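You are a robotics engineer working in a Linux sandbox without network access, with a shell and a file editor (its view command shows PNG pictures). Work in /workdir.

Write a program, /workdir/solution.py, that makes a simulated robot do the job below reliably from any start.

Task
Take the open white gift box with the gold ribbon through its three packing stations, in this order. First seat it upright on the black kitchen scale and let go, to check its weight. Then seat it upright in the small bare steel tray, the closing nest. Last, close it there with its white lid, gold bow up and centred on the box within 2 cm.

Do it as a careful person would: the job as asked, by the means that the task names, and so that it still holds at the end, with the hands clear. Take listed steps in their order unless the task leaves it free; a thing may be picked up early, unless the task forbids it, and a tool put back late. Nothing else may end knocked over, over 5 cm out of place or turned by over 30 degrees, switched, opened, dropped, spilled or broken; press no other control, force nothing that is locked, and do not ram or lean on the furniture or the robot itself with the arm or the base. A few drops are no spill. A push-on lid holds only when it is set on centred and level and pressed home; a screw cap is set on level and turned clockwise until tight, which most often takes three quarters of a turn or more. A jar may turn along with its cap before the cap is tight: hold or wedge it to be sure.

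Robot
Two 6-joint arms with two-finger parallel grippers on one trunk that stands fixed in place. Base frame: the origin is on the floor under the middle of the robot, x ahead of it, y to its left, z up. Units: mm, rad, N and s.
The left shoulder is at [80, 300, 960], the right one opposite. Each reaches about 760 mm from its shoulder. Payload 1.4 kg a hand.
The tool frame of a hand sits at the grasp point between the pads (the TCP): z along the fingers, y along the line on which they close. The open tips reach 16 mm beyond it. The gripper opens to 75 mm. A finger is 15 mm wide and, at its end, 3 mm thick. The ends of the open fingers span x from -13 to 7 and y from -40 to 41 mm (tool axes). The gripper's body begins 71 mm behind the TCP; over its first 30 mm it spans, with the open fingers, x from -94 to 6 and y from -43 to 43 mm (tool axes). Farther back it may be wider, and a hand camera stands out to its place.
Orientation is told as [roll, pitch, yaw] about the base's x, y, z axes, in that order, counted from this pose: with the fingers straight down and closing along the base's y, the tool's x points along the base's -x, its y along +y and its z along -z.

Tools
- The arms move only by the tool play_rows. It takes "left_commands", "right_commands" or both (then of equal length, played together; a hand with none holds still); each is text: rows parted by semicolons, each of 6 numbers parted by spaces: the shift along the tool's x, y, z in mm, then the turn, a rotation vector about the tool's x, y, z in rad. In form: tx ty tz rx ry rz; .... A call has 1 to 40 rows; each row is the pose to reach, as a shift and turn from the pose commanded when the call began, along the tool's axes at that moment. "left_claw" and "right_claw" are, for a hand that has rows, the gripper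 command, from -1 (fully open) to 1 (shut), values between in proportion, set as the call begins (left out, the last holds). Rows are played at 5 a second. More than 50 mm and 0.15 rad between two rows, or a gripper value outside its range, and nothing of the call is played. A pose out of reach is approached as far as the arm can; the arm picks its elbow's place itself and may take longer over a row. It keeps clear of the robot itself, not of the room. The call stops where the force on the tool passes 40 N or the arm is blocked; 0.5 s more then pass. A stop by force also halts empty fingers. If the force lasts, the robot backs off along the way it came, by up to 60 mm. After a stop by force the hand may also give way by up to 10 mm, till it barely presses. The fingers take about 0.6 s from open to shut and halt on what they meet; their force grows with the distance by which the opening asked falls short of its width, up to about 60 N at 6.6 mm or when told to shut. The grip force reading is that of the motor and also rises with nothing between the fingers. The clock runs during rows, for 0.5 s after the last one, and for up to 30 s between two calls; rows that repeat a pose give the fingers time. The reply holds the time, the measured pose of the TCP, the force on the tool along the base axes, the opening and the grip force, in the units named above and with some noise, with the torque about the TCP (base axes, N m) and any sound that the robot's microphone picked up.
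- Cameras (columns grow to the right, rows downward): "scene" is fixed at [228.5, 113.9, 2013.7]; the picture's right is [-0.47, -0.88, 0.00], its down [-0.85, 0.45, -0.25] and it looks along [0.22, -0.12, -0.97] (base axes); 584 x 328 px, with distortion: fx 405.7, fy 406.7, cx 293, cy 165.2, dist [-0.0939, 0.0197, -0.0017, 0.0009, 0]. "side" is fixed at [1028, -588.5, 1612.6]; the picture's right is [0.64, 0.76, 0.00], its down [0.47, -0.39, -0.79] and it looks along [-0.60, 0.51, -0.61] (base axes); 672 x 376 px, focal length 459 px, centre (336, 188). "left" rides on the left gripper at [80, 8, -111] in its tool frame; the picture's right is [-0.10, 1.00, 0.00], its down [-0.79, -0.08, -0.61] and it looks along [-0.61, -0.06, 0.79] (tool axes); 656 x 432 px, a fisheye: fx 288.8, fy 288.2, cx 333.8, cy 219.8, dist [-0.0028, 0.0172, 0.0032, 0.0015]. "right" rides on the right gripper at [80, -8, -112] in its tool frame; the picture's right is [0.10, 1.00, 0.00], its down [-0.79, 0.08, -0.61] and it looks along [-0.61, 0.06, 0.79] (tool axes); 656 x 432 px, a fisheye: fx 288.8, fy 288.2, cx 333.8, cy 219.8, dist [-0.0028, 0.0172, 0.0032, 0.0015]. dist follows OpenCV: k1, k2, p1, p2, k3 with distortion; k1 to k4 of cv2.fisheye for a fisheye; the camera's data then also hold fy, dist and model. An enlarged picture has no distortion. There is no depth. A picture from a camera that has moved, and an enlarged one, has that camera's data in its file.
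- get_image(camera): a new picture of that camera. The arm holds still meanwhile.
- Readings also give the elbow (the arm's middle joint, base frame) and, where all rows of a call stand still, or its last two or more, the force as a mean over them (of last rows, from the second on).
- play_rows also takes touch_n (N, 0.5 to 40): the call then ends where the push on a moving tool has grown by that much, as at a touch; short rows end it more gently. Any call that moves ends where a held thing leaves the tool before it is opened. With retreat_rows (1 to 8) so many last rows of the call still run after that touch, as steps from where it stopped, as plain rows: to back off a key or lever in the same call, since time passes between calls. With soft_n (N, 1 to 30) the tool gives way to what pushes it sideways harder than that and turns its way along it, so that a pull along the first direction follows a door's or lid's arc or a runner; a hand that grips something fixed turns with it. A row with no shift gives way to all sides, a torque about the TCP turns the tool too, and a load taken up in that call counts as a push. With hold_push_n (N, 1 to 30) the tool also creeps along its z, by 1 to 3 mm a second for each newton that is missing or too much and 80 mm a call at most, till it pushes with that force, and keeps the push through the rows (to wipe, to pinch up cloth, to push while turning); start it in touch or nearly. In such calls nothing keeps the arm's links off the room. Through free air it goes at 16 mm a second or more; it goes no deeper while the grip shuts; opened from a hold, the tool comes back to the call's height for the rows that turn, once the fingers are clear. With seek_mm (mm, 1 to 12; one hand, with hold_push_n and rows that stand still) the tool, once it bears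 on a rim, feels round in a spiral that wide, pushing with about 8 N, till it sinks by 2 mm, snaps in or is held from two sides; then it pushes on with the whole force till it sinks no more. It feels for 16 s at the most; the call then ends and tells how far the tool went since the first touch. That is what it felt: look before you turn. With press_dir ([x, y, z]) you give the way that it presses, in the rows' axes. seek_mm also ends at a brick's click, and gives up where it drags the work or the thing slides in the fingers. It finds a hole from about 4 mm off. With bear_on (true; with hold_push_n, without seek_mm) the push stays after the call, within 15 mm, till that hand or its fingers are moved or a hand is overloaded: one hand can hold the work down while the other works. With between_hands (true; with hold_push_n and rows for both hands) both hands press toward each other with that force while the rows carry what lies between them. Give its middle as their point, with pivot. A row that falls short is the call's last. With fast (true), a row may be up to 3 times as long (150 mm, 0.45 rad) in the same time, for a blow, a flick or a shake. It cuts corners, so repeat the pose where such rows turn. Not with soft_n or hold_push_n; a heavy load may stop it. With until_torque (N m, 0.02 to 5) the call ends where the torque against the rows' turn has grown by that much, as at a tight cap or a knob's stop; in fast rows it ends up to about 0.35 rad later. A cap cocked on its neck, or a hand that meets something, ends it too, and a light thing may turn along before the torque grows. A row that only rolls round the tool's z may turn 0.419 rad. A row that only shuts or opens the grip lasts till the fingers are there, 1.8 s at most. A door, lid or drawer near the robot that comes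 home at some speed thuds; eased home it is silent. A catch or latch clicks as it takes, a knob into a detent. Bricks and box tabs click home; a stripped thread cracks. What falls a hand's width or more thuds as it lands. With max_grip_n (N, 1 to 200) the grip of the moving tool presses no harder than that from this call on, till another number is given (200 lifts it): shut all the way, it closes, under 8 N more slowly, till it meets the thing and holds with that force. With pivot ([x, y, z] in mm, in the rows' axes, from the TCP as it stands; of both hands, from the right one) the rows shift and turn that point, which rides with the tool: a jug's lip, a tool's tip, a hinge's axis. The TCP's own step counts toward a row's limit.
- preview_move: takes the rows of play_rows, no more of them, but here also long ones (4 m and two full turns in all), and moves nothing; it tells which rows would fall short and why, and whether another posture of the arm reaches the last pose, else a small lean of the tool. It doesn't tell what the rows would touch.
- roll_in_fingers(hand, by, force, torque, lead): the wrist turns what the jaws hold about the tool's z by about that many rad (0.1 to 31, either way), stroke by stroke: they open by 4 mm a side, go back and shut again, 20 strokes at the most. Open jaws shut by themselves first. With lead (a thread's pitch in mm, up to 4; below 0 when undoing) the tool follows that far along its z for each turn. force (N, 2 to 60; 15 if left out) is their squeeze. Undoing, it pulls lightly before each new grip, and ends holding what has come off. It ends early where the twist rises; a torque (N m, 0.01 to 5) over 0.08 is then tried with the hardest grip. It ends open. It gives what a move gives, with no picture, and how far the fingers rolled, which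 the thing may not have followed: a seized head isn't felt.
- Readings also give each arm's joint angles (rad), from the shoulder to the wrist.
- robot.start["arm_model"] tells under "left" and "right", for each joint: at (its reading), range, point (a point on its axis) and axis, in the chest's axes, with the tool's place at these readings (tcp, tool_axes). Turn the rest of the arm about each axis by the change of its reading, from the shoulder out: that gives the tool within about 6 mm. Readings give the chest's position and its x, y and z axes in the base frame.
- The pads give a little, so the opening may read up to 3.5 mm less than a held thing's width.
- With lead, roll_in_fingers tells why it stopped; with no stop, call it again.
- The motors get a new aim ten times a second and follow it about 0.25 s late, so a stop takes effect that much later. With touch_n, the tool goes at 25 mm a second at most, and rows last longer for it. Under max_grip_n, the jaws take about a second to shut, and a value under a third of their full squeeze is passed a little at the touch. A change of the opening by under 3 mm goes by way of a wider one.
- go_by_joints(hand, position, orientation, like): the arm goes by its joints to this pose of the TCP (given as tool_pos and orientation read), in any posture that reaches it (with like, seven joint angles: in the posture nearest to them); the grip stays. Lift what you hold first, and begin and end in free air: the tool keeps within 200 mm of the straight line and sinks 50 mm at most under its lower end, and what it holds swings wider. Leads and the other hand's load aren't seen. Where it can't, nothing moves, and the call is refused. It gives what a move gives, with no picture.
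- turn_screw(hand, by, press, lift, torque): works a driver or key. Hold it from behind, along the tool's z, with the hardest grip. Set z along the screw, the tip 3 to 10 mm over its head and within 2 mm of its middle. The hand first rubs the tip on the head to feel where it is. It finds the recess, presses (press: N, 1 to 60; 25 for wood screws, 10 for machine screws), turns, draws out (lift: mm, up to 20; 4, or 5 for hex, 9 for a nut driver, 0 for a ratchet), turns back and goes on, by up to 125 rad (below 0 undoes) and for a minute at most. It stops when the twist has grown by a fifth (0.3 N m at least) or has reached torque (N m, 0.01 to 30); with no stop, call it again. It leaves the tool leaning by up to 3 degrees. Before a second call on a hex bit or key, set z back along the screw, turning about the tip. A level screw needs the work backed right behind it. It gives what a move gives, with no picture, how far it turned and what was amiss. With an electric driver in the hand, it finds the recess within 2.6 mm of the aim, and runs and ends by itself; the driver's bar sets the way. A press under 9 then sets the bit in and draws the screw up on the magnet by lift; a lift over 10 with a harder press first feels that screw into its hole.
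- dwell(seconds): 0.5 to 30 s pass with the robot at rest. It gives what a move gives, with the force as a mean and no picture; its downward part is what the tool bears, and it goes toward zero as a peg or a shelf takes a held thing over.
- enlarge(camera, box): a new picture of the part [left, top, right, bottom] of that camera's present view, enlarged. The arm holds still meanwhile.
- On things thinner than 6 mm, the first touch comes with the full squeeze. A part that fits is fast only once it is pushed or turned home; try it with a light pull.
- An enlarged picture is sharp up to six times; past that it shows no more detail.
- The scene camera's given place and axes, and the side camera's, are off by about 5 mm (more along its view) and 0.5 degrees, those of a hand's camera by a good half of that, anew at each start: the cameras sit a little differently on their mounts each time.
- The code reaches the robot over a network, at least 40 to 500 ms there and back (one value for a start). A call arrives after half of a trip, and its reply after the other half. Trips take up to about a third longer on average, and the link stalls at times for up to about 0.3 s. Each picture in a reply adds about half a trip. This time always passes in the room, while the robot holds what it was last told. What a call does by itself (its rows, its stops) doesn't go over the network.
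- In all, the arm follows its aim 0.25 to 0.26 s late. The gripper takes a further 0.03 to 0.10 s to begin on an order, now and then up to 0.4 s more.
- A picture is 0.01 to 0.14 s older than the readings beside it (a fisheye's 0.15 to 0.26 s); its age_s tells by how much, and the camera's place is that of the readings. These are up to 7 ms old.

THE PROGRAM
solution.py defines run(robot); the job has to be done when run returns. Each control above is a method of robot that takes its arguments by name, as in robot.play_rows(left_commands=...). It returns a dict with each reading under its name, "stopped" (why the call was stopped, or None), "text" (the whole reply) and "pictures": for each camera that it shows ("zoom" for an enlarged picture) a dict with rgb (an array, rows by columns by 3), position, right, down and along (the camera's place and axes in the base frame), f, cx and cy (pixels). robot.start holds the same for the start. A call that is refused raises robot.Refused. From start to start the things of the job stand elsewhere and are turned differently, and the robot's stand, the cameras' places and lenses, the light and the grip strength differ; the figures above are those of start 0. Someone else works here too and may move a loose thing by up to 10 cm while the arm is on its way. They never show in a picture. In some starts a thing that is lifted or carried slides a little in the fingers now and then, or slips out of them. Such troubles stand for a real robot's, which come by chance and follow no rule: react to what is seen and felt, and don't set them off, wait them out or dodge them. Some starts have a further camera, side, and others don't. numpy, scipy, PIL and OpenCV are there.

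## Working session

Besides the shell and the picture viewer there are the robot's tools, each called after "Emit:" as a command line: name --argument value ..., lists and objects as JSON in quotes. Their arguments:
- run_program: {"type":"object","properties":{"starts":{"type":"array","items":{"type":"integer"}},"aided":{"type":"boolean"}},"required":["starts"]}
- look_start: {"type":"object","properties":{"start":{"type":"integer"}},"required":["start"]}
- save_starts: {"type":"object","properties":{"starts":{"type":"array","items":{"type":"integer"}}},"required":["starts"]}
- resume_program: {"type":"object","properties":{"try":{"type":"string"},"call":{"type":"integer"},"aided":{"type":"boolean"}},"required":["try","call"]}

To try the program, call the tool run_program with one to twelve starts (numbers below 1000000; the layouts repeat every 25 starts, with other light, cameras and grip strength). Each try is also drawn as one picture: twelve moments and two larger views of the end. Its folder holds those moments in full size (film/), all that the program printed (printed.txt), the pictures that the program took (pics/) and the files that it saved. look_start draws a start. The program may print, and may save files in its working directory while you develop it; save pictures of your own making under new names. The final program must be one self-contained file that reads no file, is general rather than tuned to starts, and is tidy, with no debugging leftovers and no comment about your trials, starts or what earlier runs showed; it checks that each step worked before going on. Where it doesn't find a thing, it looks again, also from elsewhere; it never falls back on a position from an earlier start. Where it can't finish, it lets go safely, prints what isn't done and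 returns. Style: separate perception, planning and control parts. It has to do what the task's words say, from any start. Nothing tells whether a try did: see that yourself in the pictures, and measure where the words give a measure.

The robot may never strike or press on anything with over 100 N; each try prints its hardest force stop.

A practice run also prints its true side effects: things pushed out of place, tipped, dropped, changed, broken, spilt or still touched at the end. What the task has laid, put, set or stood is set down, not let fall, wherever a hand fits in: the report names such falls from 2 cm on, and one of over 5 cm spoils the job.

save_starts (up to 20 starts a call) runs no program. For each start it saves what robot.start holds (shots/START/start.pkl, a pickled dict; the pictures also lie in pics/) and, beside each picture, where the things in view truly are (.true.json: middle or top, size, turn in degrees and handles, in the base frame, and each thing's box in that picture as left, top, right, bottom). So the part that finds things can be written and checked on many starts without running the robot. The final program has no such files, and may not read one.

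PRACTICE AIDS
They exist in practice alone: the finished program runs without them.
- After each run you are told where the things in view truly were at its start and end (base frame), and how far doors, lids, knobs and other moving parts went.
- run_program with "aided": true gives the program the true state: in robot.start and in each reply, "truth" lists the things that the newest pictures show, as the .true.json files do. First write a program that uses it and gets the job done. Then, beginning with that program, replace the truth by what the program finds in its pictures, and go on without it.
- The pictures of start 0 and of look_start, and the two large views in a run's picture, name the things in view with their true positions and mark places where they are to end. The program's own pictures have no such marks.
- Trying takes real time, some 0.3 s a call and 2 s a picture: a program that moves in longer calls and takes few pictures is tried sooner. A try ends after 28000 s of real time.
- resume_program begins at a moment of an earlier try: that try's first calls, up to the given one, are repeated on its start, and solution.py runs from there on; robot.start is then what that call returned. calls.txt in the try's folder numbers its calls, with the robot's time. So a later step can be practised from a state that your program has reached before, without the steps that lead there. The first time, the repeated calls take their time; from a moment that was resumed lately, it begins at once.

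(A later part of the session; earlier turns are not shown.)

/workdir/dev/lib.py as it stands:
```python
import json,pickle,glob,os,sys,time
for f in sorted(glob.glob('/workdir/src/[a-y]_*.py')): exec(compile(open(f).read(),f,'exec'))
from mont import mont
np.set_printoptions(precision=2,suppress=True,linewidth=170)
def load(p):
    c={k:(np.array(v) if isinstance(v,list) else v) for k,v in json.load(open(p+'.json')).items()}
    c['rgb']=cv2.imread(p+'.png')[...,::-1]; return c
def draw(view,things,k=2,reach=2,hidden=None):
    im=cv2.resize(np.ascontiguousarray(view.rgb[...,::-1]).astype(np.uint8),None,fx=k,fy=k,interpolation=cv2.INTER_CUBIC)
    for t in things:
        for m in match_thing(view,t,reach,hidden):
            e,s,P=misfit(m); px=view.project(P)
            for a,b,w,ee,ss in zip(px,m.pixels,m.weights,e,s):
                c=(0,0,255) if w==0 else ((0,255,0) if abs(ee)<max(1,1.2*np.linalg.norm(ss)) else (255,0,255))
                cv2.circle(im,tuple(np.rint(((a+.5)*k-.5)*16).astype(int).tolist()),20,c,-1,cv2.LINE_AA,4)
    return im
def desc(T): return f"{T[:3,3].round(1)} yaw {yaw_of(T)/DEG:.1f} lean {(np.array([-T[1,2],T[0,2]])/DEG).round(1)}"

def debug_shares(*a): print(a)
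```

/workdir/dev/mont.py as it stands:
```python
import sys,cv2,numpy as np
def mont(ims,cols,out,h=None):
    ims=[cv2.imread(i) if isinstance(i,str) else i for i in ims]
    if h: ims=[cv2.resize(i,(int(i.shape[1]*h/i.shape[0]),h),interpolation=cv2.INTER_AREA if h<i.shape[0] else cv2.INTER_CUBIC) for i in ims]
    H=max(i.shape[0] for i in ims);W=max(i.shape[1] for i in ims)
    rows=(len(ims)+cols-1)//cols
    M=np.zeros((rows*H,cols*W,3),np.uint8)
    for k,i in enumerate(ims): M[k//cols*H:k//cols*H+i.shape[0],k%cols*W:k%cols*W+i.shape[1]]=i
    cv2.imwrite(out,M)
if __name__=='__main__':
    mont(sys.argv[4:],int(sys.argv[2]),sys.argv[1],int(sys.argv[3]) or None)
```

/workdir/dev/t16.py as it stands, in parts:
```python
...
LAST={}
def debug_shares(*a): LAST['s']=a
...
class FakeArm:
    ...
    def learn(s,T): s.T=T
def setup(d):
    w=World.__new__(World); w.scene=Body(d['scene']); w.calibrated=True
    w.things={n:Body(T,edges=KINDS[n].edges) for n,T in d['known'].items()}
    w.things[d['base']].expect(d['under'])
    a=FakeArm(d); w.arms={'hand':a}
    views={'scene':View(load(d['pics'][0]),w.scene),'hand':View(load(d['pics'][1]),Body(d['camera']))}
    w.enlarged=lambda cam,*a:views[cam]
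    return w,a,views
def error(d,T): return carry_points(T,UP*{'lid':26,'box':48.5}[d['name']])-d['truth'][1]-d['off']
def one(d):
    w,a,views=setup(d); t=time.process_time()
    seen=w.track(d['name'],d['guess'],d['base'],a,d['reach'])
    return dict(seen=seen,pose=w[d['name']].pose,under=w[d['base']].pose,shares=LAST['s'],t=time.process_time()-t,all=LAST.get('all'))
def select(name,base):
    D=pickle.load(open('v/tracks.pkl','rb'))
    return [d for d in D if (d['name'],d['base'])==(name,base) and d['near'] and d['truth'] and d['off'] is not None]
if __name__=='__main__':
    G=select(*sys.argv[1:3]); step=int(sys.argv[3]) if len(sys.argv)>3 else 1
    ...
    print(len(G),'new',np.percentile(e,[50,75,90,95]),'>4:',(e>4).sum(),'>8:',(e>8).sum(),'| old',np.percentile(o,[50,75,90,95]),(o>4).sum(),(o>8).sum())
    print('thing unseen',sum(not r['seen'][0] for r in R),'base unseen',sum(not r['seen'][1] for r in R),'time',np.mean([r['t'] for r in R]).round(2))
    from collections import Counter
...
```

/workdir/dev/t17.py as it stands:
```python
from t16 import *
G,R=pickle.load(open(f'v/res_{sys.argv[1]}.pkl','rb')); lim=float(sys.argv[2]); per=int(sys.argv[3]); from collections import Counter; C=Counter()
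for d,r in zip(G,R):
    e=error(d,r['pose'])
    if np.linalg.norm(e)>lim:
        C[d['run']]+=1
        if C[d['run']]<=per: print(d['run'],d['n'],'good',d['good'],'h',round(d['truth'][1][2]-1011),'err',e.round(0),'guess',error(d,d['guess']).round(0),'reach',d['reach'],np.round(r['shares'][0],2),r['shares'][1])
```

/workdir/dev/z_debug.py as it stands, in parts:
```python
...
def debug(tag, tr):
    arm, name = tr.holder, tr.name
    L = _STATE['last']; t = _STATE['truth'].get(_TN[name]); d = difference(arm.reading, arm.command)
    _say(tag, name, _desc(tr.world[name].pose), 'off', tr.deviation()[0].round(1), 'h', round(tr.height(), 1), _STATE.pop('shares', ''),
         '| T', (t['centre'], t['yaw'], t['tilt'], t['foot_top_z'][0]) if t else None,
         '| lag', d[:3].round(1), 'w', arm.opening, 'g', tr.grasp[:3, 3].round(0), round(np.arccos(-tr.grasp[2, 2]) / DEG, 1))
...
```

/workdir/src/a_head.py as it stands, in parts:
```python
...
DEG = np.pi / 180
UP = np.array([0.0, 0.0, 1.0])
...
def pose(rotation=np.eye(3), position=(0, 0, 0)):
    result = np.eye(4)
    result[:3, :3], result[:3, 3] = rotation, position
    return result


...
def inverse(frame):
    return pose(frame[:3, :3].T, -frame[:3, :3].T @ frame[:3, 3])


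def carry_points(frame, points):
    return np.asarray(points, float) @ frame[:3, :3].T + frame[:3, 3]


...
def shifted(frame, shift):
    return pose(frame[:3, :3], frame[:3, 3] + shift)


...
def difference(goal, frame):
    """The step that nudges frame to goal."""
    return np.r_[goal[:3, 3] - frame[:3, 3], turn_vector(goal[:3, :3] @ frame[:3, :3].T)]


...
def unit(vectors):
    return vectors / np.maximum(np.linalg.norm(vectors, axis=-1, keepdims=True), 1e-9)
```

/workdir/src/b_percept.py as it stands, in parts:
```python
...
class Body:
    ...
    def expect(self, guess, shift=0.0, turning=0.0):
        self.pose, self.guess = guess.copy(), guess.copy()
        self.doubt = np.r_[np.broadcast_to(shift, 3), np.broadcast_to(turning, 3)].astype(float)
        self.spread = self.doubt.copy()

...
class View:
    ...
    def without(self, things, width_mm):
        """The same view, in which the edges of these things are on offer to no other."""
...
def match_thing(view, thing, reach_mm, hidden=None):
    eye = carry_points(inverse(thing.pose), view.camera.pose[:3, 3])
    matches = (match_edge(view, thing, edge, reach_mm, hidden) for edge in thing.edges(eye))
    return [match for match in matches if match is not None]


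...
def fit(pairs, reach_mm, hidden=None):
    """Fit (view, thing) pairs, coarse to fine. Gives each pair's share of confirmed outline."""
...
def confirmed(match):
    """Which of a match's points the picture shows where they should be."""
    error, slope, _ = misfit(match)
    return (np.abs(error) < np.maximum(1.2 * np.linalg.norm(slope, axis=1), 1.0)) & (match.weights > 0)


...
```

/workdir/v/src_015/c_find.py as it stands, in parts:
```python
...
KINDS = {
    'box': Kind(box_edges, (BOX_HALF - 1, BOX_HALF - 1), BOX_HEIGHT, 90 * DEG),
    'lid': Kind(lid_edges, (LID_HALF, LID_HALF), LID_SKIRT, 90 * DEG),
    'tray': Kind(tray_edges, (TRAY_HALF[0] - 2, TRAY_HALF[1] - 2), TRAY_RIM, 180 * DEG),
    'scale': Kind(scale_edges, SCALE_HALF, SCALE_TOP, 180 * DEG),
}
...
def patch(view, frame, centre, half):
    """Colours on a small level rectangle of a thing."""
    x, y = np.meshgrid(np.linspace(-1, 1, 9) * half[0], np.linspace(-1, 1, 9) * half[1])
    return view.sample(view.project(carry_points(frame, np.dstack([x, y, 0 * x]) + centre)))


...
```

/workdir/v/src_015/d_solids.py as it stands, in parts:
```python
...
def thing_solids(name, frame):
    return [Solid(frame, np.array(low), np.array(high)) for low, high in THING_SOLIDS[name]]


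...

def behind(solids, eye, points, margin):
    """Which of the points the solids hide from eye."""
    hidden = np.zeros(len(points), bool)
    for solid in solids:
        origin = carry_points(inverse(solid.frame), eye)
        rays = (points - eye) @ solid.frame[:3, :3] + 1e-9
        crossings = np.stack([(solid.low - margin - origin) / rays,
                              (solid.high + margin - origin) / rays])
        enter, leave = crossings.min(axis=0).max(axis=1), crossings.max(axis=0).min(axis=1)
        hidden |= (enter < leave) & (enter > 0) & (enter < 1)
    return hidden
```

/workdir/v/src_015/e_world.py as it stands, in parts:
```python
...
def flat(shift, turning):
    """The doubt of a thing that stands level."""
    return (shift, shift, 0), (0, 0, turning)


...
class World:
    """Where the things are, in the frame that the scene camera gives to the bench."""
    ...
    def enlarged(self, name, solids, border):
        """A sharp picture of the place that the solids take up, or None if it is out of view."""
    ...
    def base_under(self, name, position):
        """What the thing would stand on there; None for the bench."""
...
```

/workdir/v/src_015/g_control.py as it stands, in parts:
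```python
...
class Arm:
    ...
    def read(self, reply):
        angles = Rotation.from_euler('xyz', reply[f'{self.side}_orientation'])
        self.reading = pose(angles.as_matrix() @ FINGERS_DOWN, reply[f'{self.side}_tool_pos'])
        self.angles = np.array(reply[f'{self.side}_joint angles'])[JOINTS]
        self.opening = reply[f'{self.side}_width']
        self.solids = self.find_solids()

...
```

View /workdir/v/m.png

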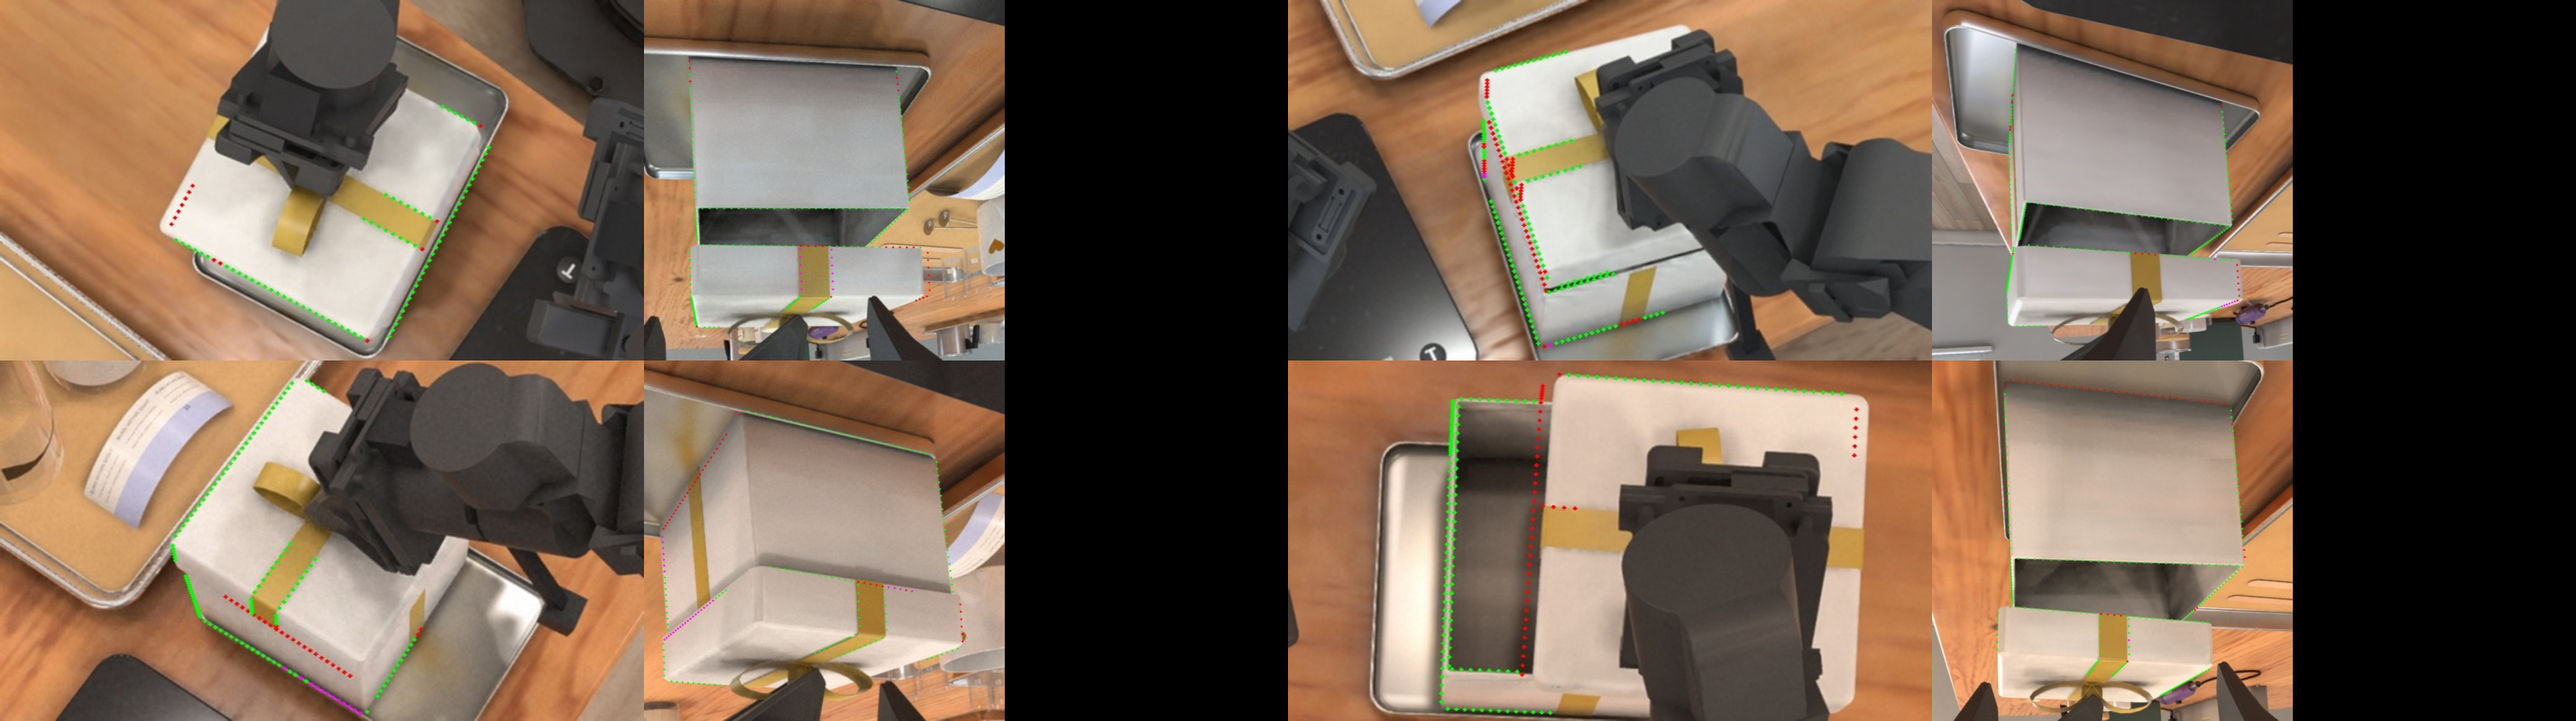

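```bash
cd /workdir; cat src/c_find.py | sed -n 1,103p
```

```text
# ================================================================ perception: finding things

# half and height give the top outline; period is the turn after which the outline repeats.
Kind = namedtuple('Kind', 'edges half height period')
KINDS = {
    'box': Kind(box_edges, (BOX_HALF - 1, BOX_HALF - 1), BOX_HEIGHT, 90 * DEG),
    'lid': Kind(lid_edges, (LID_HALF, LID_HALF), LID_SKIRT, 90 * DEG),
    'tray': Kind(tray_edges, (TRAY_HALF[0] - 2, TRAY_HALF[1] - 2), TRAY_RIM, 180 * DEG),
    'scale': Kind(scale_edges, SCALE_HALF, SCALE_TOP, 180 * DEG),
}
MAP_STEP = 3.0


def plan_view(view, z):
    """The picture redrawn on the level plane z over the bench: colours and the cells' places."""
    (x0, x1), (y0, y1) = BENCH_AREA
    x, y = np.meshgrid(np.arange(x0 - 60, x1 + 60, MAP_STEP), np.arange(y0 - 60, y1 + 60, MAP_STEP))
    places = np.dstack([x, y, np.full_like(x, z)])
    pixels = view.project(places)
    return view.sample(pixels), places, view.shows(pixels)


def surface_looks(rgb, shown):
    """Maps of how well each cell suits the top of each kind, judged against the bench's wood."""
    wood = np.median(rgb[shown & (warmth(rgb) > 0.45)], axis=0)
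    neutral = ramp(warmth(rgb) / warmth(wood), 0.65, 0.4) * shown
    level = rgb[..., 0] / wood[0]
    gold = goldness(rgb) * shown
    return {'box': neutral * ramp(level, 0.3, 0.45) * ramp(level, 1.3, 1.1) - 5 * gold,
            'lid': neutral * ramp(level, 0.6, 0.85) + gold,
            'tray': neutral * ramp(level, 0.45, 0.7) - 5 * gold,
            'scale': neutral * (0.3 + 0.7 * ramp(level, 0.75, 0.5)),
            'gold': gold}


def gather(image, mask):
    """The image's mean under the mask, with the mask centred on each cell in turn."""
    return cv2.filter2D(image.astype(np.float32), -1, (mask / mask.sum()).astype(np.float32))


def candidates(view, name, floor_z=BENCH_Z, count=3):
    """The likeliest upright poses of a thing in an overview, with scores from 0 to 1."""
    kind = KINDS[name]
    rgb, places, shown = plan_view(view, floor_z + kind.height)
    looks = surface_looks(rgb, shown)
    slope_y, slope_x = np.gradient(rgb[..., 0 if name == 'scale' else 2])
    dx, dy = np.meshgrid(*[np.arange(-47, 48) * MAP_STEP] * 2)
    best, best_yaw = np.zeros(shown.shape), np.zeros(shown.shape)
    for yaw in np.arange(0, kind.period, 4 * DEG):
        axes = turn(UP * yaw)[:2, :2].T
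        local = [ax * dx + ay * dy for ax, ay in axes]
        sides = []
        for k, (ax, ay) in enumerate(axes):
            edge = ramp(np.abs(ax * slope_x + ay * slope_y) - np.abs(ay * slope_x - ax * slope_y), 2, 9)
            span = np.abs(local[1 - k]) < kind.half[1 - k] - 8
            sides += [gather(edge, span & (np.abs(local[k] - sign * kind.half[k]) < 3))
                      for sign in (-1, 1)]
        top = (np.abs(local[0]) < kind.half[0] - 6) & (np.abs(local[1]) < kind.half[1] - 6)
        score = (0.7 * np.mean(sides, axis=0) + 0.3 * np.min(sides, axis=0)) \
            * np.clip(gather(looks[name], top), 0, 1)
        best_yaw[score > best] = yaw
        best = np.maximum(best, score)
    if name == 'lid':
        best *= 0.2 + 0.8 * ramp(gather(looks['gold'], np.hypot(dx, dy) < 30), 0.0, 0.15)
    for axis, (low, high) in enumerate(BENCH_AREA):
        best *= (places[..., axis] > low) & (places[..., axis] < high)
    found = []
    for _ in range(count):
        cell = np.unravel_index(best.argmax(), best.shape)
        found.append((best[cell], upright(*places[cell][:2], floor_z, best_yaw[cell])))
        best *= np.linalg.norm(places - places[cell], axis=2) > 40
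    return found


def patch(view, frame, centre, half):
    """Colours on a small level rectangle of a thing."""
    x, y = np.meshgrid(np.linspace(-1, 1, 9) * half[0], np.linspace(-1, 1, 9) * half[1])
    return view.sample(view.project(carry_points(frame, np.dstack([x, y, 0 * x]) + centre)))


def settle_symmetry(view, name, frame):
    """Turn a pose so that the lid's ribbon runs along y, and the scale's display lies at -x."""
    def ribbon(option):
        return sum(goldness(patch(view, option, (0, y, LID_SKIRT), (5, 6))).mean() for y in (-60, 60))

    def display(option):
        return patch(view, option, (-82, 0, SCALE_TOP), (9, 25))[..., 1].mean() \
            - patch(view, option, (-55, 0, SCALE_TOP), (9, 25))[..., 1].mean()

    mark = {'lid': ribbon, 'scale': display}.get(name)
    if mark is None:
        return frame
    return max(frame, frame @ upright(0, 0, 0, KINDS[name].period), key=mark)


def has_its_look(view, name, frame):
    """Whether the middle of the thing is gold for the lid, and neither gold nor wood otherwise."""
    colours = patch(view, frame, UP * KINDS[name].height, (25, 25))
    if name == 'lid':
        return goldness(colours).mean() > 0.15
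    return np.median(warmth(colours)) < 0.5
```

```bash
cd /workdir; export OMP_NUM_THREADS=1 OPENBLAS_NUM_THREADS=1; X=1 PAR="dict(exit0=2)" python3 - <<'E' 2>&1 | head -24 | cut -c1-130
import sys; sys.path.insert(0,'dev')
from t16 import *
import cProfile,pstats
G=select('lid','box'); pr=cProfile.Profile(); pr.enable(); one(G[100]); one(G[500]); pr.disable()
pstats.Stats(pr).sort_stats('cumtime').print_stats(16)
E
```

```text
         8153115 function calls in 10.674 seconds

   Ordered by: cumulative time
   List reduced from 240 to 16 due to restriction <16>

   ncalls  tottime  percall  cumtime  percall filename:lineno(function)
        2    0.000    0.000   10.684    5.342 /workdir/dev/t16.py:22(one)
        2    0.001    0.000   10.621    5.311 <string>:9(track)
       28    0.001    0.000    9.640    0.344 /workdir/src/e_world.py:59(fit)
       28    0.007    0.000    9.640    0.344 /workdir/src/b_percept.py:299(fit)
      484    0.005    0.000    8.615    0.018 /workdir/src/b_percept.py:259(match_thing)
     4648    0.016    0.000    8.430    0.002 /workdir/src/b_percept.py:261(<genexpr>)
     4164    0.526    0.000    8.415    0.002 /workdir/src/b_percept.py:225(match_edge)
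     4164    0.036    0.000    5.408    0.001 /workdir/src/e_world.py:49(hidden)
     8328    2.113    0.000    5.272    0.001 /workdir/src/d_solids.py:56(behind)
      321    0.217    0.001    1.914    0.006 /workdir/src/b_percept.py:273(adjust)
   654448    1.173    0.000    1.173    0.000 {method 'reduce' of 'numpy.ufunc' objects}
   162241    0.527    0.000    1.056    0.000 /workdir/src/a_head.py:46(inverse)
       14    0.000    0.000    0.971    0.069 {built-in method builtins.sum}
       70    0.001    0.000    0.971    0.014 <string>:32(<genexpr>)
     2540    0.469    0.000    0.877    0.000 /workdir/src/b_percept.py:212(best_line)
```

```bash
cd /workdir; python3 - <<'E'
p='src/d_solids.py'; s=open(p).read()
a=s.index('def behind(')
s=s[:a]+'''def behind(solids, eye, points, margin):
    """Which of the points the solids hide from eye."""
    if not solids:
        return np.zeros(len(points), bool)
    frames, lows, highs = (np.array(column) for column in zip(*solids))
    origins = (eye - frames[:, None, :3, 3]) @ frames[:, :3, :3]
    rays = (points - eye) @ frames[:, :3, :3] + 1e-9
    crossings = (np.stack([lows - margin, highs + margin])[:, :, None] - origins) / rays
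    enter, leave = crossings.min(axis=0).max(axis=2), crossings.max(axis=0).min(axis=2)
    return np.any((enter < leave) & (enter > 0) & (enter < 1), axis=0)
'''
open(p,'w').write(s)
p='src/c_find.py'; s=open(p).read()
s=s.replace("colours = patch(view, frame, UP * KINDS[name].height, (25, 25))","colours = patch(view, frame, UP * KINDS[name].height, (80, 55) if name == 'tray' else (25, 25))")
open(p,'w').write(s)
p='src/b_percept.py'; s=open(p).read()
s=s.rstrip('\n')+'''


def evidence(pairs, hidden):
    """How many outline points the pictures confirm, less those that they deny."""
    total = 0
    for match in (match for view, thing in pairs for match in match_thing(view, thing, 2, hidden)):
        total += np.where(confirmed(match), 1, np.where(match.blank, -0.3, -1)).sum()
    return total
'''
open(p,'w').write(s)
E
cat > dev/x_track.py <<'E'
PAR=dict(width=3.5,follow=1,prior=3.0,agree=1.5,refine=1,side=1,g0=0.6,g1=0.8)
PAR.update(eval(os.environ.get('PAR','{}')))
def follow(self, view, name, rider):
    thing = self[name]
    before = thing.pose
    thing.expect(before, *flat(5, 2 * DEG))
    share = self.fit([(view, thing)], 7)[0]
    LAST['tray']=share
    thing.expect(thing.pose if share > 0.6 else before)
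    rider.expect(thing.pose @ inverse(before) @ rider.pose)
def track(self, name, guess, base, watcher, reach_mm):
    thing, under = self[name], self[base]
    solids = thing_solids(name, guess) + thing_solids(base, under.pose)
    above, aside = views = [self.enlarged(camera, solids, reach_mm / 2) for camera in ('scene', watcher.side)]
    if None in views:
        return False, False
    thing.expect(guess)
    support = self.base_under(base, under.pose[:3, 3])
    if support and PAR['follow']:
        self.follow(above, support, under)
    camera = aside.camera
    camera_guess, under_guess = camera.pose, under.pose
    others=[self[n] for n in (base,support) if n]
    masked=[v.without(others,PAR['width']) for v in views]
    pairs=[(view, body) for body in (thing, under) for view in views]
    def attempt(start, reach, leading, slid=0.7):
        camera.expect(camera_guess, 0.5, 0.1 * DEG)
        doubt=max(reach,reach_mm)
        thing.expect(start, doubt, min(doubt, 14) * 0.6 * DEG)
        under.expect(under_guess, *flat(slid, slid * 0.5 * DEG))
        self.fit([(v,thing) for v in leading]+pairs[2:], reach)
        shares = self.fit(pairs, 2)
        moved=np.linalg.norm(thing.pose[:3,3]-guess[:3,3])
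        merit=evidence(pairs,self.hidden)-PAR['prior']*np.log1p((2*moved/reach_mm)**2)-5*(slid>1)
        return (merit, shares, thing.pose, under.pose, camera.pose)
    ahead=unit((guess[:3,3]-camera_guess[:3,3])*(1,1,0))
    outcomes=[attempt(guess,reach_mm,masked),attempt(guess,reach_mm,masked[1:]),attempt(guess,3,masked),attempt(shifted(guess,-12*UP),14,masked),
              attempt(guess,30,masked),attempt(guess,25,masked,10),attempt(shifted(guess,ahead*reach_mm),reach_mm,masked)]
    best=max(outcomes, key=lambda outcome: outcome[0])
    outcomes.append(attempt(best[2],6,masked))
    _, shares, thing_pose, under_pose, camera_found = max(outcomes, key=lambda outcome: outcome[0])
    debug_shares(shares, len(outcomes), int(np.argmax([o[0] for o in outcomes])))
    LAST['all']=outcomes
    seen = shares[0] > 0.3 and shares[1] > 0.5, max(shares[2:]) > 0.3
    thing.expect(thing_pose if seen[0] else guess)
    under.expect(under_pose if seen[1] else under_guess)
    if all(seen): watcher.learn(camera_found)
    return seen
World.track=track; World.follow=follow
E
cat > dev/t19.py <<'E'
"""sequential replay of transfers: t19.py name base maxcalls tag"""
from t16 import *
def sequences(name,base,most):
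    D=[d for d in pickle.load(open('v/tracks.pkl','rb')) if (d['name'],d['base'])==(name,base) and d['off'] is not None]
    S=[]
    for d in D:
        last=S[-1][-1] if S else None
        if last and last['run']==d['run'] and np.abs(difference(last['camera'],d['camera']))[:3].max()<3 and d['n']-last['n']<9 and last['truth']: S[-1].append(d)
        else: S.append([d])
    return [s[:most] for s in S]
def replay(seq):
    out=[]; prev=None
    for d in seq:
        e=dict(d)
        if prev:
            p,r=prev; e['known']=dict(r['known']); e['under']=r['under']; e['camera']=r['camera']
            if d['truth'] is None or d['truth'][0]=='watch': e['guess']=d['guess']@inverse(p['old'][0])@r['pose']
            else: e['guess']=r['pose']
        w,a,views=setup(e); a.T=e['camera']; t=time.process_time(); LAST['all']=None
        seen=w.track(e['name'],e['guess'],e['base'],a,e['reach'])
        r=dict(seen=seen,pose=w[e['name']].pose,under=w[e['base']].pose,camera=a.T,known={n:b.pose for n,b in w.things.items()},shares=LAST['s'],t=time.process_time()-t,all=LAST.get('all'),tray=LAST.get('tray'))
        out.append((e,r)); prev=(d,r)
    return out
if __name__=='__main__':
    S=sequences(sys.argv[1],sys.argv[2],int(sys.argv[3]))
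    if len(sys.argv)>5: S=[s for s in S if any(k in s[0]['run'] for k in sys.argv[5:])]
    with mp.Pool(2) as p: O=sum(p.map(replay,S,chunksize=1),[])
    pickle.dump(O,open(f'v/seq_{sys.argv[4]}.pkl','wb'))
    O=[(d,r) for d,r in O if d['near']]; G,R=zip(*[(d,r) for d,r in O if d['truth']])
    pickle.dump((G,R),open(f'v/res_{sys.argv[4]}.pkl','wb'))
    e=np.array([np.linalg.norm(error(d,r['pose'])) for d,r in zip(G,R)]); o=np.array([np.linalg.norm(error(d,d['old'][0])) for d in G])
    print(len(S),len(G),'new',np.percentile(e,[50,75,90,95]),'>4:',(e>4).sum(),'>8:',(e>8).sum(),'| old',np.percentile(o,[50,75,90,95]),(o>4).sum(),(o>8).sum())
    print('thing unseen',sum(not r['seen'][0] for d,r in O),'base unseen',sum(not r['seen'][1] for d,r in O),'time',np.mean([r['t'] for r in R]).round(2))
    from collections import Counter
    print(Counter(d['run'] for d,x in zip(G,e) if x>4).most_common())
E
export OMP_NUM_THREADS=1 OPENBLAS_NUM_THREADS=1; time X=1 python3 dev/t19.py lid box 14 b
```

```text
Still running in the background as job /tmp/bash_jobs.1000/669190166f7d (pid 5753).
```

```bash
cd /workdir; cat /tmp/bash_jobs.1000/669190166f7d/stdout /tmp/bash_jobs.1000/669190166f7d/stderr; python3 dev/t17.py b 4 4; cat > dev/t20.py <<'E'
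from t16 import *
O=pickle.load(open(f'v/seq_{sys.argv[1]}.pkl','rb'))
O=[(d,r) for d,r in O if d['near'] and r['all']]
T=[(d,r) for d,r in O if d['truth']]
def score(sel):
    e=np.array([np.linalg.norm(error(d,max((r['all'][i] for i in sel),key=lambda o:o[0])[2])) for d,r in T]); return (e>2.5).sum(),(e>4).sum(),(e>8).sum()
n=len(T[0][1]['all'])
for i in range(n): print(i,score([i]),'with 0',score([0,i]),'with 0,1',score([0,1,i]),'all but',score([k for k in range(n) if k!=i]))
print('tray share',np.percentile([r['tray'] for d,r in O if r['tray'] is not None],[1,5,25,50]))
print('base share',np.percentile([max(r['shares'][0][2:]) for d,r in O],[0,1,5,25,50]))
print('s0',np.percentile([r['shares'][0][0] for d,r in O],[0,1,5,25,50]),'s1',np.percentile([r['shares'][0][1] for d,r in O],[0,1,5,25,50]))
x=np.array([abs(carry_points(inverse(r['known']['tray']),r['under'][:3,3])[1]) for d,r in O]); print('box across tray',np.percentile(x,[50,90,99,100]))
from collections import Counter; print(Counter(d['run'] for (d,r),v in zip(O,x) if v>3.5))
for d,r in O:
    if not all(r['seen']): print(d['run'],d['n'],np.round(r['shares'][0],2))
E
python3 dev/t20.py b
```

```text
80 483 new [0.69 1.   1.49 1.99] >4: 6 >8: 2 | old [ 0.71  1.11  6.01 15.11] 58 41
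thing unseen 2 base unseen 0 time 2.39
[('012_start10', 2), ('014_start18', 2), ('014_start19', 1), ('015_start20', 1)]

real	12m8.014s
user	23m47.711s
sys	0m1.640s
012_start10 125 good 13 h 32 err [0. 4. 0.] guess [ 0.  0. -0.] reach 6 [0.54 0.93 0.65 0.85] 8
012_start10 131 good 13 h 41 err [0. 4. 0.] guess [ 0. -0. -0.] reach 8 [0.52 0.95 0.62 0.89] 8
014_start18 128 good 66 h 64 err [6. 1. 9.] guess [6. 1. 9.] reach 14 [0.83 0.   0.92 0.98] 8
014_start18 131 good 66 h 42 err [ 1.  0. 11.] guess [ 1.  0. 11.] reach 8 [0.55 0.29 0.83 0.92] 8
014_start19 156 good 88 h 49 err [-1.  4.  2.] guess [-0.  1.  2.] reach 14 [0.96 0.81 0.   0.99] 8
015_start20 279 good 19 h 66 err [1. 1. 5.] guess [ 2. -4.  4.] reach 14 [0.91 0.91 0.99 0.98] 8
0 (np.int64(15), np.int64(12), np.int64(3)) with 0 (np.int64(15), np.int64(12), np.int64(3)) with 0,1 (np.int64(12), np.int64(7), np.int64(2)) all but (np.int64(12), np.int64(6), np.int64(1))
1 (np.int64(194), np.int64(152), np.int64(50)) with 0 (np.int64(12), np.int64(7), np.int64(2)) with 0,1 (np.int64(12), np.int64(7), np.int64(2)) all but (np.int64(12), np.int64(6), np.int64(1))
2 (np.int64(37), np.int64(28), np.int64(14)) with 0 (np.int64(13), np.int64(7), np.int64(3)) with 0,1 (np.int64(13), np.int64(7), np.int64(3)) all but (np.int64(11), np.int64(6), np.int64(1))
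3 (np.int64(52), np.int64(41), np.int64(19)) with 0 (np.int64(14), np.int64(11), np.int64(3)) with 0,1 (np.int64(12), np.int64(8), np.int64(3)) all but (np.int64(12), np.int64(6), np.int64(1))
4 (np.int64(42), np.int64(33), np.int64(15)) with 0 (np.int64(14), np.int64(10), np.int64(2)) with 0,1 (np.int64(12), np.int64(7), np.int64(2)) all but (np.int64(12), np.int64(6), np.int64(1))
5 (np.int64(59), np.int64(53), np.int64(20)) with 0 (np.int64(13), np.int64(11), np.int64(2)) with 0,1 (np.int64(10), np.int64(7), np.int64(2)) all but (np.int64(13), np.int64(7), np.int64(2))
6 (np.int64(30), np.int64(23), np.int64(10)) with 0 (np.int64(13), np.int64(9), np.int64(3)) with 0,1 (np.int64(13), np.int64(7), np.int64(3)) all but (np.int64(12), np.int64(7), np.int64(1))
7 (np.int64(12), np.int64(8), np.int64(1)) with 0 (np.int64(12), np.int64(9), np.int64(1)) with 0,1 (np.int64(11), np.int64(7), np.int64(1)) all but (np.int64(13), np.int64(6), np.int64(2))
tray share [0.   0.16 0.7  0.95]
base share [0.47 0.5  0.68 0.86 0.95]
s0 [0.31 0.55 0.66 0.8  0.9 ] s1 [0.   0.64 0.79 0.87 0.91]
box across tray [0.77 1.82 2.74 6.74]
Counter({'015_start19': 1})
014_start18 128 [0.83 0.   0.92 0.98]
014_start18 131 [0.55 0.29 0.83 0.92]
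```

```bash
cd /workdir; python3 - <<'E'
import sys; sys.path.insert(0,'dev')
from t16 import *
from collections import Counter
O=pickle.load(open('v/seq_b.pkl','rb'))
O=[(d,r) for d,r in O if d['near'] and r['all']]
T=[(d,r) for d,r in O if d['truth']]
for order in ([0,2,1,6,3,4,5],[0,1,6,4,5],[0,6,3,4,5],[0,2,6,4,5]):
  for a,b in ((0.65,0.65),(0.75,0.85),(0.8,0.85),(0.7,0.88),(2,2)):
    E=[];N=[]
    for d,r in T:
        got=[]
        for i in order:
            got.append(r['all'][i]); best=max(got,key=lambda o:o[0])
            if best[1][0]>a and best[1][1]>b and max(best[1][2:])>0.7: break
        E.append(np.linalg.norm(error(d,best[2]))); N.append(len(got))
    E=np.array(E); print(order,a,b,(E>2.5).sum(),(E>4).sum(),(E>8).sum(),np.mean(N).round(1))
print(Counter(d['run'] for d,r in O if r['tray'] is not None and r['tray']<0.6))
for d,r in O:
    if d['run'] in('015_start19',) and d['n']<400: print(d['n'],round(r['tray'],2),carry_points(inverse(r['known']['tray']),r['under'][:3,3]).round(1),r['known']['tray'][:2,3].round(1),end=' | ')
E
grep -h '^\[1\(25\|28\|31\|34\)\]' runs/014_start18/debug.txt | cut -c1-200
```

```text
[0, 2, 1, 6, 3, 4, 5] 0.65 0.65 13 9 3 1.7
[0, 2, 1, 6, 3, 4, 5] 0.75 0.85 15 8 3 3.3
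[0, 2, 1, 6, 3, 4, 5] 0.8 0.85 13 6 2 3.8
[0, 2, 1, 6, 3, 4, 5] 0.7 0.88 13 8 3 3.4
[0, 2, 1, 6, 3, 4, 5] 2 2 13 6 2 7.0
[0, 1, 6, 4, 5] 0.65 0.65 13 8 2 1.4
[0, 1, 6, 4, 5] 0.75 0.85 13 7 2 2.5
[0, 1, 6, 4, 5] 0.8 0.85 12 6 2 2.9
[0, 1, 6, 4, 5] 0.7 0.88 11 7 2 2.6
[0, 1, 6, 4, 5] 2 2 13 7 2 5.0
[0, 6, 3, 4, 5] 0.65 0.65 13 9 3 1.4
[0, 6, 3, 4, 5] 0.75 0.85 13 8 3 2.5
[0, 6, 3, 4, 5] 0.8 0.85 12 7 2 2.9
[0, 6, 3, 4, 5] 0.7 0.88 12 8 3 2.6
[0, 6, 3, 4, 5] 2 2 13 8 2 5.0
[0, 2, 6, 4, 5] 0.65 0.65 12 8 2 1.4
[0, 2, 6, 4, 5] 0.75 0.85 14 7 2 2.5
[0, 2, 6, 4, 5] 0.8 0.85 13 6 2 2.9
[0, 2, 6, 4, 5] 0.7 0.88 13 7 2 2.6
[0, 2, 6, 4, 5] 2 2 13 6 2 5.0
Counter({'012_start12': 32, '012_start8': 23, '015_start22': 17, '014_start12': 10, '013_start12': 6, '015_start2': 5, '012_start10': 2, '015_start18': 2, '014_start13': 1, '015_start19': 1, '015_start24': 1})
129 0.96 [-0.3 -0.2  4. ] [464.1 -62. ] | 132 0.98 [ 0.1 -0.6  4. ] [464.1 -61.8] | 135 0.93 [1.2 0.7 4. ] [464.1 -62.3] | 138 0.91 [0.7 0.4 4. ] [464. -62.] | 178 0.94 [-1.7 -0.7  4. ] [464.  -61.7] | 181 1.0 [-0.8 -0.6  4. ] [464.2 -62. ] | 184 0.93 [0.9 0.7 4. ] [464.2 -62.3] | 187 0.87 [1.3 0.6 4. ] [464.  -61.9] | 229 0.94 [-0.3 -0.7  4. ] [464.  -62.1] | 232 1.0 [-1.7 -0.7  4. ] [464.2 -62. ] | 235 0.93 [0.6 0.6 4. ] [464.1 -62.2] | 238 0.91 [0.4 0.4 4. ] [464.  -61.8] | 244 0.96 [ 0.6 -0.9  4. ] [464.5 -62.5] | 257 0.91 [ 0.4 -1.   4. ] [464.5 -62.4] | 279 0.5 [-15.6  -6.7   4. ] [464.  -61.7] | 321 1.0 [-15.   -0.8   4. ] [462.9 -67.6] | 324 0.85 [-15.1  -0.7   4. ] [462.8 -67.7] | 327 1.0 [-8.9  3.1  4. ] [463.  -67.6] | 330 1.0 [-9.2  2.3  4. ] [462.7 -67.6] | 372 1.0 [-14.1  -0.7   4. ] [462.9 -67.6] | 375 0.9 [-13.8  -0.5   4. ] [462.8 -67.8] | 378 0.9 [-13.9  -0.5   4. ] [462.8 -67.7] | 381 1.0 [-12.5   0.8   4.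 ] [462.9 -67.8] | 384 1.0 [-12.6   0.2   4. ] [463.  -67.7] | [128] watch lid [ 441.3  -60.8 1048.5] y172.3 l[2.2 5.1] off [ 6.7 11.3] h 63.5 [0.73 0.86 0.92 0.98]x2 | T ([440.0, -68.0, 1075.0], -8.0, 7, 1041.0) | lag [-2.1 -2.5  2. ] w 16.8 g [ 8. -4. 50.] 54.6
[131] watch lid [ 457.1  -45.9 1028.6] y171.9 l[ 0.7 -3.3] off [4.  3.6] h 43.6 [0.78 0.94 0.87 0.96]x1 | T ([452.0, -53.0, 1053.0], -9.0, 4, 1021.0) | lag [-1.5 -0.4  1.7] w 17.2 g [11. -2. 50.] 56.2
[134] watch lid [ 454.3  -48.8 1029. ] y171.2 l[ 3.  -4.5] off [1.6 0.8] h 44.0 [0.89 0.94 0.86 0.97]x1 | T ([449.0, -57.0, 1054.0], -9.0, 6, 1018.0) | lag [-0.5 -2.5  2.7] w 17.2 g [11. -1. 51.] 56.1
```

```bash
cd /workdir; python3 - <<'E'
import sys; sys.path.insert(0,'dev')
os_env=__import__('os').environ; os_env['X']='1'
from t16 import *
O=pickle.load(open('v/seq_b.pkl','rb'))
ims=[]
for d,r in O:
    if d['run']=='014_start18' and d['n'] in (122,125,128,131):
        print(d['n'],desc(d['guess']),'old',desc(d['old'][0]))
        if d['n']<128:
            print('  ->',desc(r['pose']),np.round(r['shares'][0],2),d['truth'])
        else:
            for o in r['all']: print('  ',round(o[0]),np.round(o[1],2),desc(o[2]))
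        w,a,views=setup(d); w[d['name']].expect(r['pose'])
        ims+=[draw(views[c],[w[d['name']]],1,2,w.hidden) for c in ('scene','hand')]
for i,im in enumerate(ims[:4]): cv2.imwrite(f'v/p{i}.jpg',im)
os.system(f'python3 dev/mont.py v/m.png 4 400 '+' '.join(f'v/p{i}.jpg' for i in range(4)))
E
```

```text
128 [ 456.6  -58.3 1059.7] yaw 169.9 lean [  2.3 -16.5] old [ 441.3  -60.8 1048.5] yaw 172.3 lean [2.2 5.1]
   270 [0.43 0.39 0.92 0.98] [ 446.3  -59.1 1064.9] yaw 175.6 lean [ -3.5 -12.5]
   232 [0.33 0.18 0.88 0.98] [ 458.2  -59.2 1059.6] yaw 171.7 lean [ -0.7 -15.2]
   237 [0.33 0.29 0.88 0.98] [ 456.5  -59.4 1061.8] yaw 170.8 lean [ -0.3 -15.2]
   310 [0.6  0.59 0.92 0.98] [ 443.   -59.9 1051.4] yaw 173.2 lean [ 3.3 -0.2]
   343 [0.83 0.   0.92 0.98] [ 436.1  -58.5 1058.8] yaw 171.8 lean [1.4 8.2]
   254 [0.48 0.35 0.92 0.98] [ 446.4  -60.3 1079.5] yaw 177.0 lean [-20.9 -16.7]
   268 [0.44 0.28 0.92 0.98] [ 453.9  -60.  1059.7] yaw 176.9 lean [  0.2 -17.8]
   342 [0.84 0.46 0.92 0.98] [ 435.8  -58.6 1060.7] yaw 171.4 lean [-0.6  8.7]
131 [ 468.   -44.  1042.2] yaw 167.4 lean [  2.8 -25.8] old [ 457.1  -45.9 1028.6] yaw 171.9 lean [ 0.7 -3.3]
   80 [0.39 0.   0.81 0.86] [ 471.2  -41.2 1037.6] yaw 167.4 lean [  1.  -35.4]
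   67 [0.11 0.   0.81 0.82] [ 468.   -43.9 1042.2] yaw 167.4 lean [  2.7 -25.8]
   128 [0.33 0.42 0.81 0.88] [ 467.4  -47.1 1041.6] yaw 170.8 lean [  2.4 -25.7]
   122 [0.74 0.31 0.42 0.72] [ 444.4  -45.5 1051.8] yaw 171.4 lean [ 3.7 -0.7]
   124 [0.74 0.46 0.52 0.9 ] [ 457.8  -52.1 1024.6] yaw 171.8 lean [ 2.1 -3.1]
   56 [0.36 0.11 0.59 0.84] [ 454.9  -52.8 1039.7] yaw 171.1 lean [  4.5 -25.8]
   134 [0.51 0.23 0.84 0.92] [ 467.   -52.6 1037.8] yaw 175.4 lean [ -6.6 -24.4]
   141 [0.55 0.29 0.83 0.92] [ 466.8  -52.7 1037.8] yaw 175.5 lean [-12.  -23.6]
```

View /workdir/v/m.png

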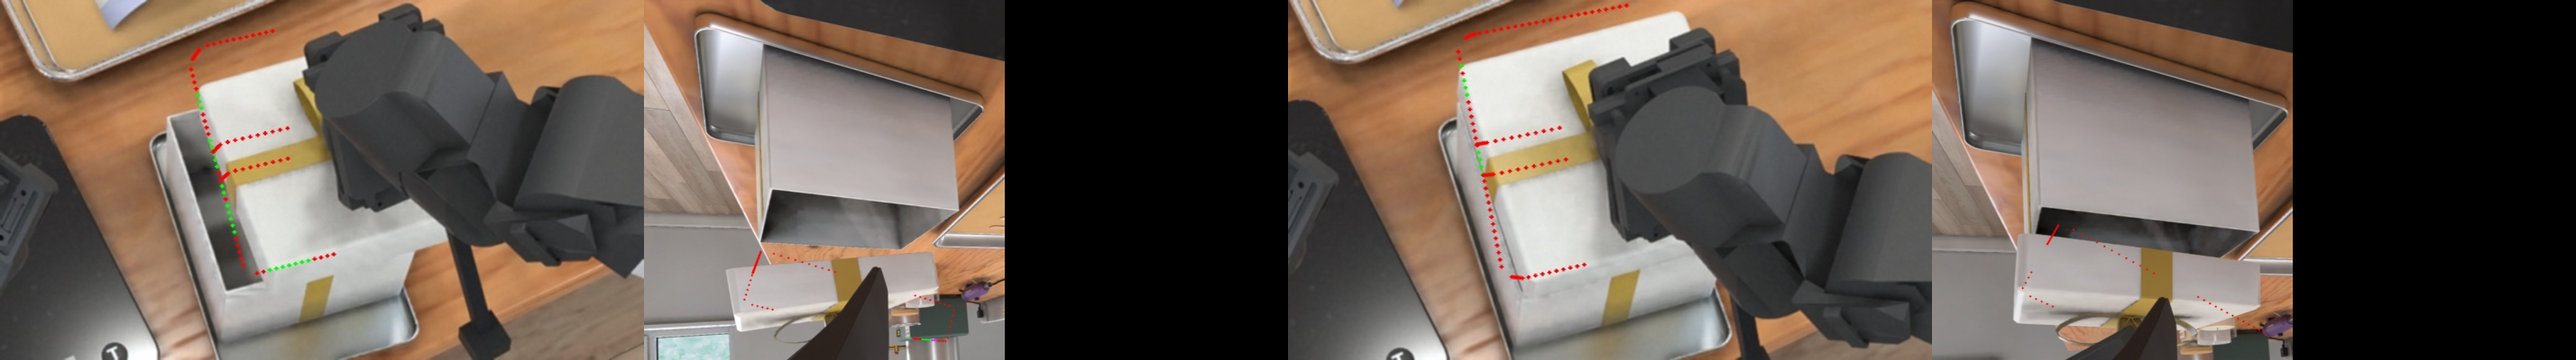

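```bash
cd /workdir; python3 - <<'E'
import re,glob,numpy as np
rows=[]
for f in sorted(glob.glob('runs/01[2-5]_*/debug.txt')):
    prev=None
    for l in open(f):
        m=re.match(r'\[(\d+)\] (watch|gripped|done) (\w+) \[(.*?)\] y(\S+) l\[(.*?)\].* h (\S+) (.*?)\| T \(\[(.*?)\], (.*?), (.*?), (.*?)\) \| lag.* w ([\d.]+) g \[(.*?)\] (\S+)',l)
        if not m:
            if 'TROUBLE' in l: prev=None
            continue
        cur=dict(n=int(m[1]),tag=m[2],name=m[3],h=float(m[7]),tilt=float(m[11]),g=np.array(m[14].split(),float),a=float(m[15]),lean=np.hypot(*np.array(m[6].split(),float)),s=m[8])
        if prev and cur['tag']=='watch' and prev['tag']!='done':
            free=cur['h']>(38 if cur['name']=='lid' else 12) and (prev['tag']=='gripped' or prev['h']>(38 if cur['name']=='lid' else 12))
            if free and (abs(cur['a']-prev['a'])>4.5 or abs(cur['tilt']-cur['lean'])>4):
                rows.append(f"{f[5:-10]} {cur['n']} {cur['name']} after {prev['tag']} dg {cur['g']-prev['g']} da {cur['a']-prev['a']:.0f} est tilt {cur['lean']:.0f} true {cur['tilt']:.0f} {cur['s']}")
        prev=cur
print(len(rows)); print('\n'.join(rows[:45]))
E
```

```text
12
014_start11 76 box after gripped dg [30.  0.  5.] da -7 est tilt 7 true 7 [1.   0.93 1.   0.99]x3 
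014_start16 451 lid after gripped dg [-3.  1.  1.] da 5 est tilt 19 true 19 [0.94 0.88 0.45 0.94]x4 
014_start18 124 lid after gripped dg [0. 0. 0.] da 0 est tilt 0 true 13 [0.92 0.15 0.96 0.98]x4 
014_start18 128 lid after watch dg [ 4. -5.  5.] da 10 est tilt 6 true 7 [0.73 0.86 0.92 0.98]x2 
015_start18 122 lid after gripped dg [0. 0. 0.] da 0 est tilt 1 true 16 [0.94 0.15 0.95 0.97]x4 
015_start19 423 lid after gripped dg [ 0. -3.  1.] da 7 est tilt 6 true 6 [0.94 0.89 0.97 0.98]x1 
015_start20 279 lid after watch dg [ 2.  5. -1.] da 2 est tilt 5 true 9 [0.91 0.91 0.99 0.98]x1 
015_start22 142 lid after watch dg [ 9.  6. -3.] da 3 est tilt 1 true 8 [0.85 0.57 0.   0.91]x4 
015_start22 145 lid after watch dg [1. 2. 1.] da 0 est tilt 6 true 13 [0.9  0.57 0.   0.93]x4 
015_start23 128 lid after watch dg [ 0. -4.  1.] da -0 est tilt 8 true 4 [0.37 0.53 0.5  0.85]x4 
015_start23 303 lid after watch dg [ 0. -3.  1.] da -1 est tilt 8 true 4 [0.45 0.62 0.7  0.84]x4 
015_start24 223 lid after gripped dg [ 6. -1. 12.] da -18 est tilt 17 true 17 [0.94 0.67 0.96 0.99]x1 
```

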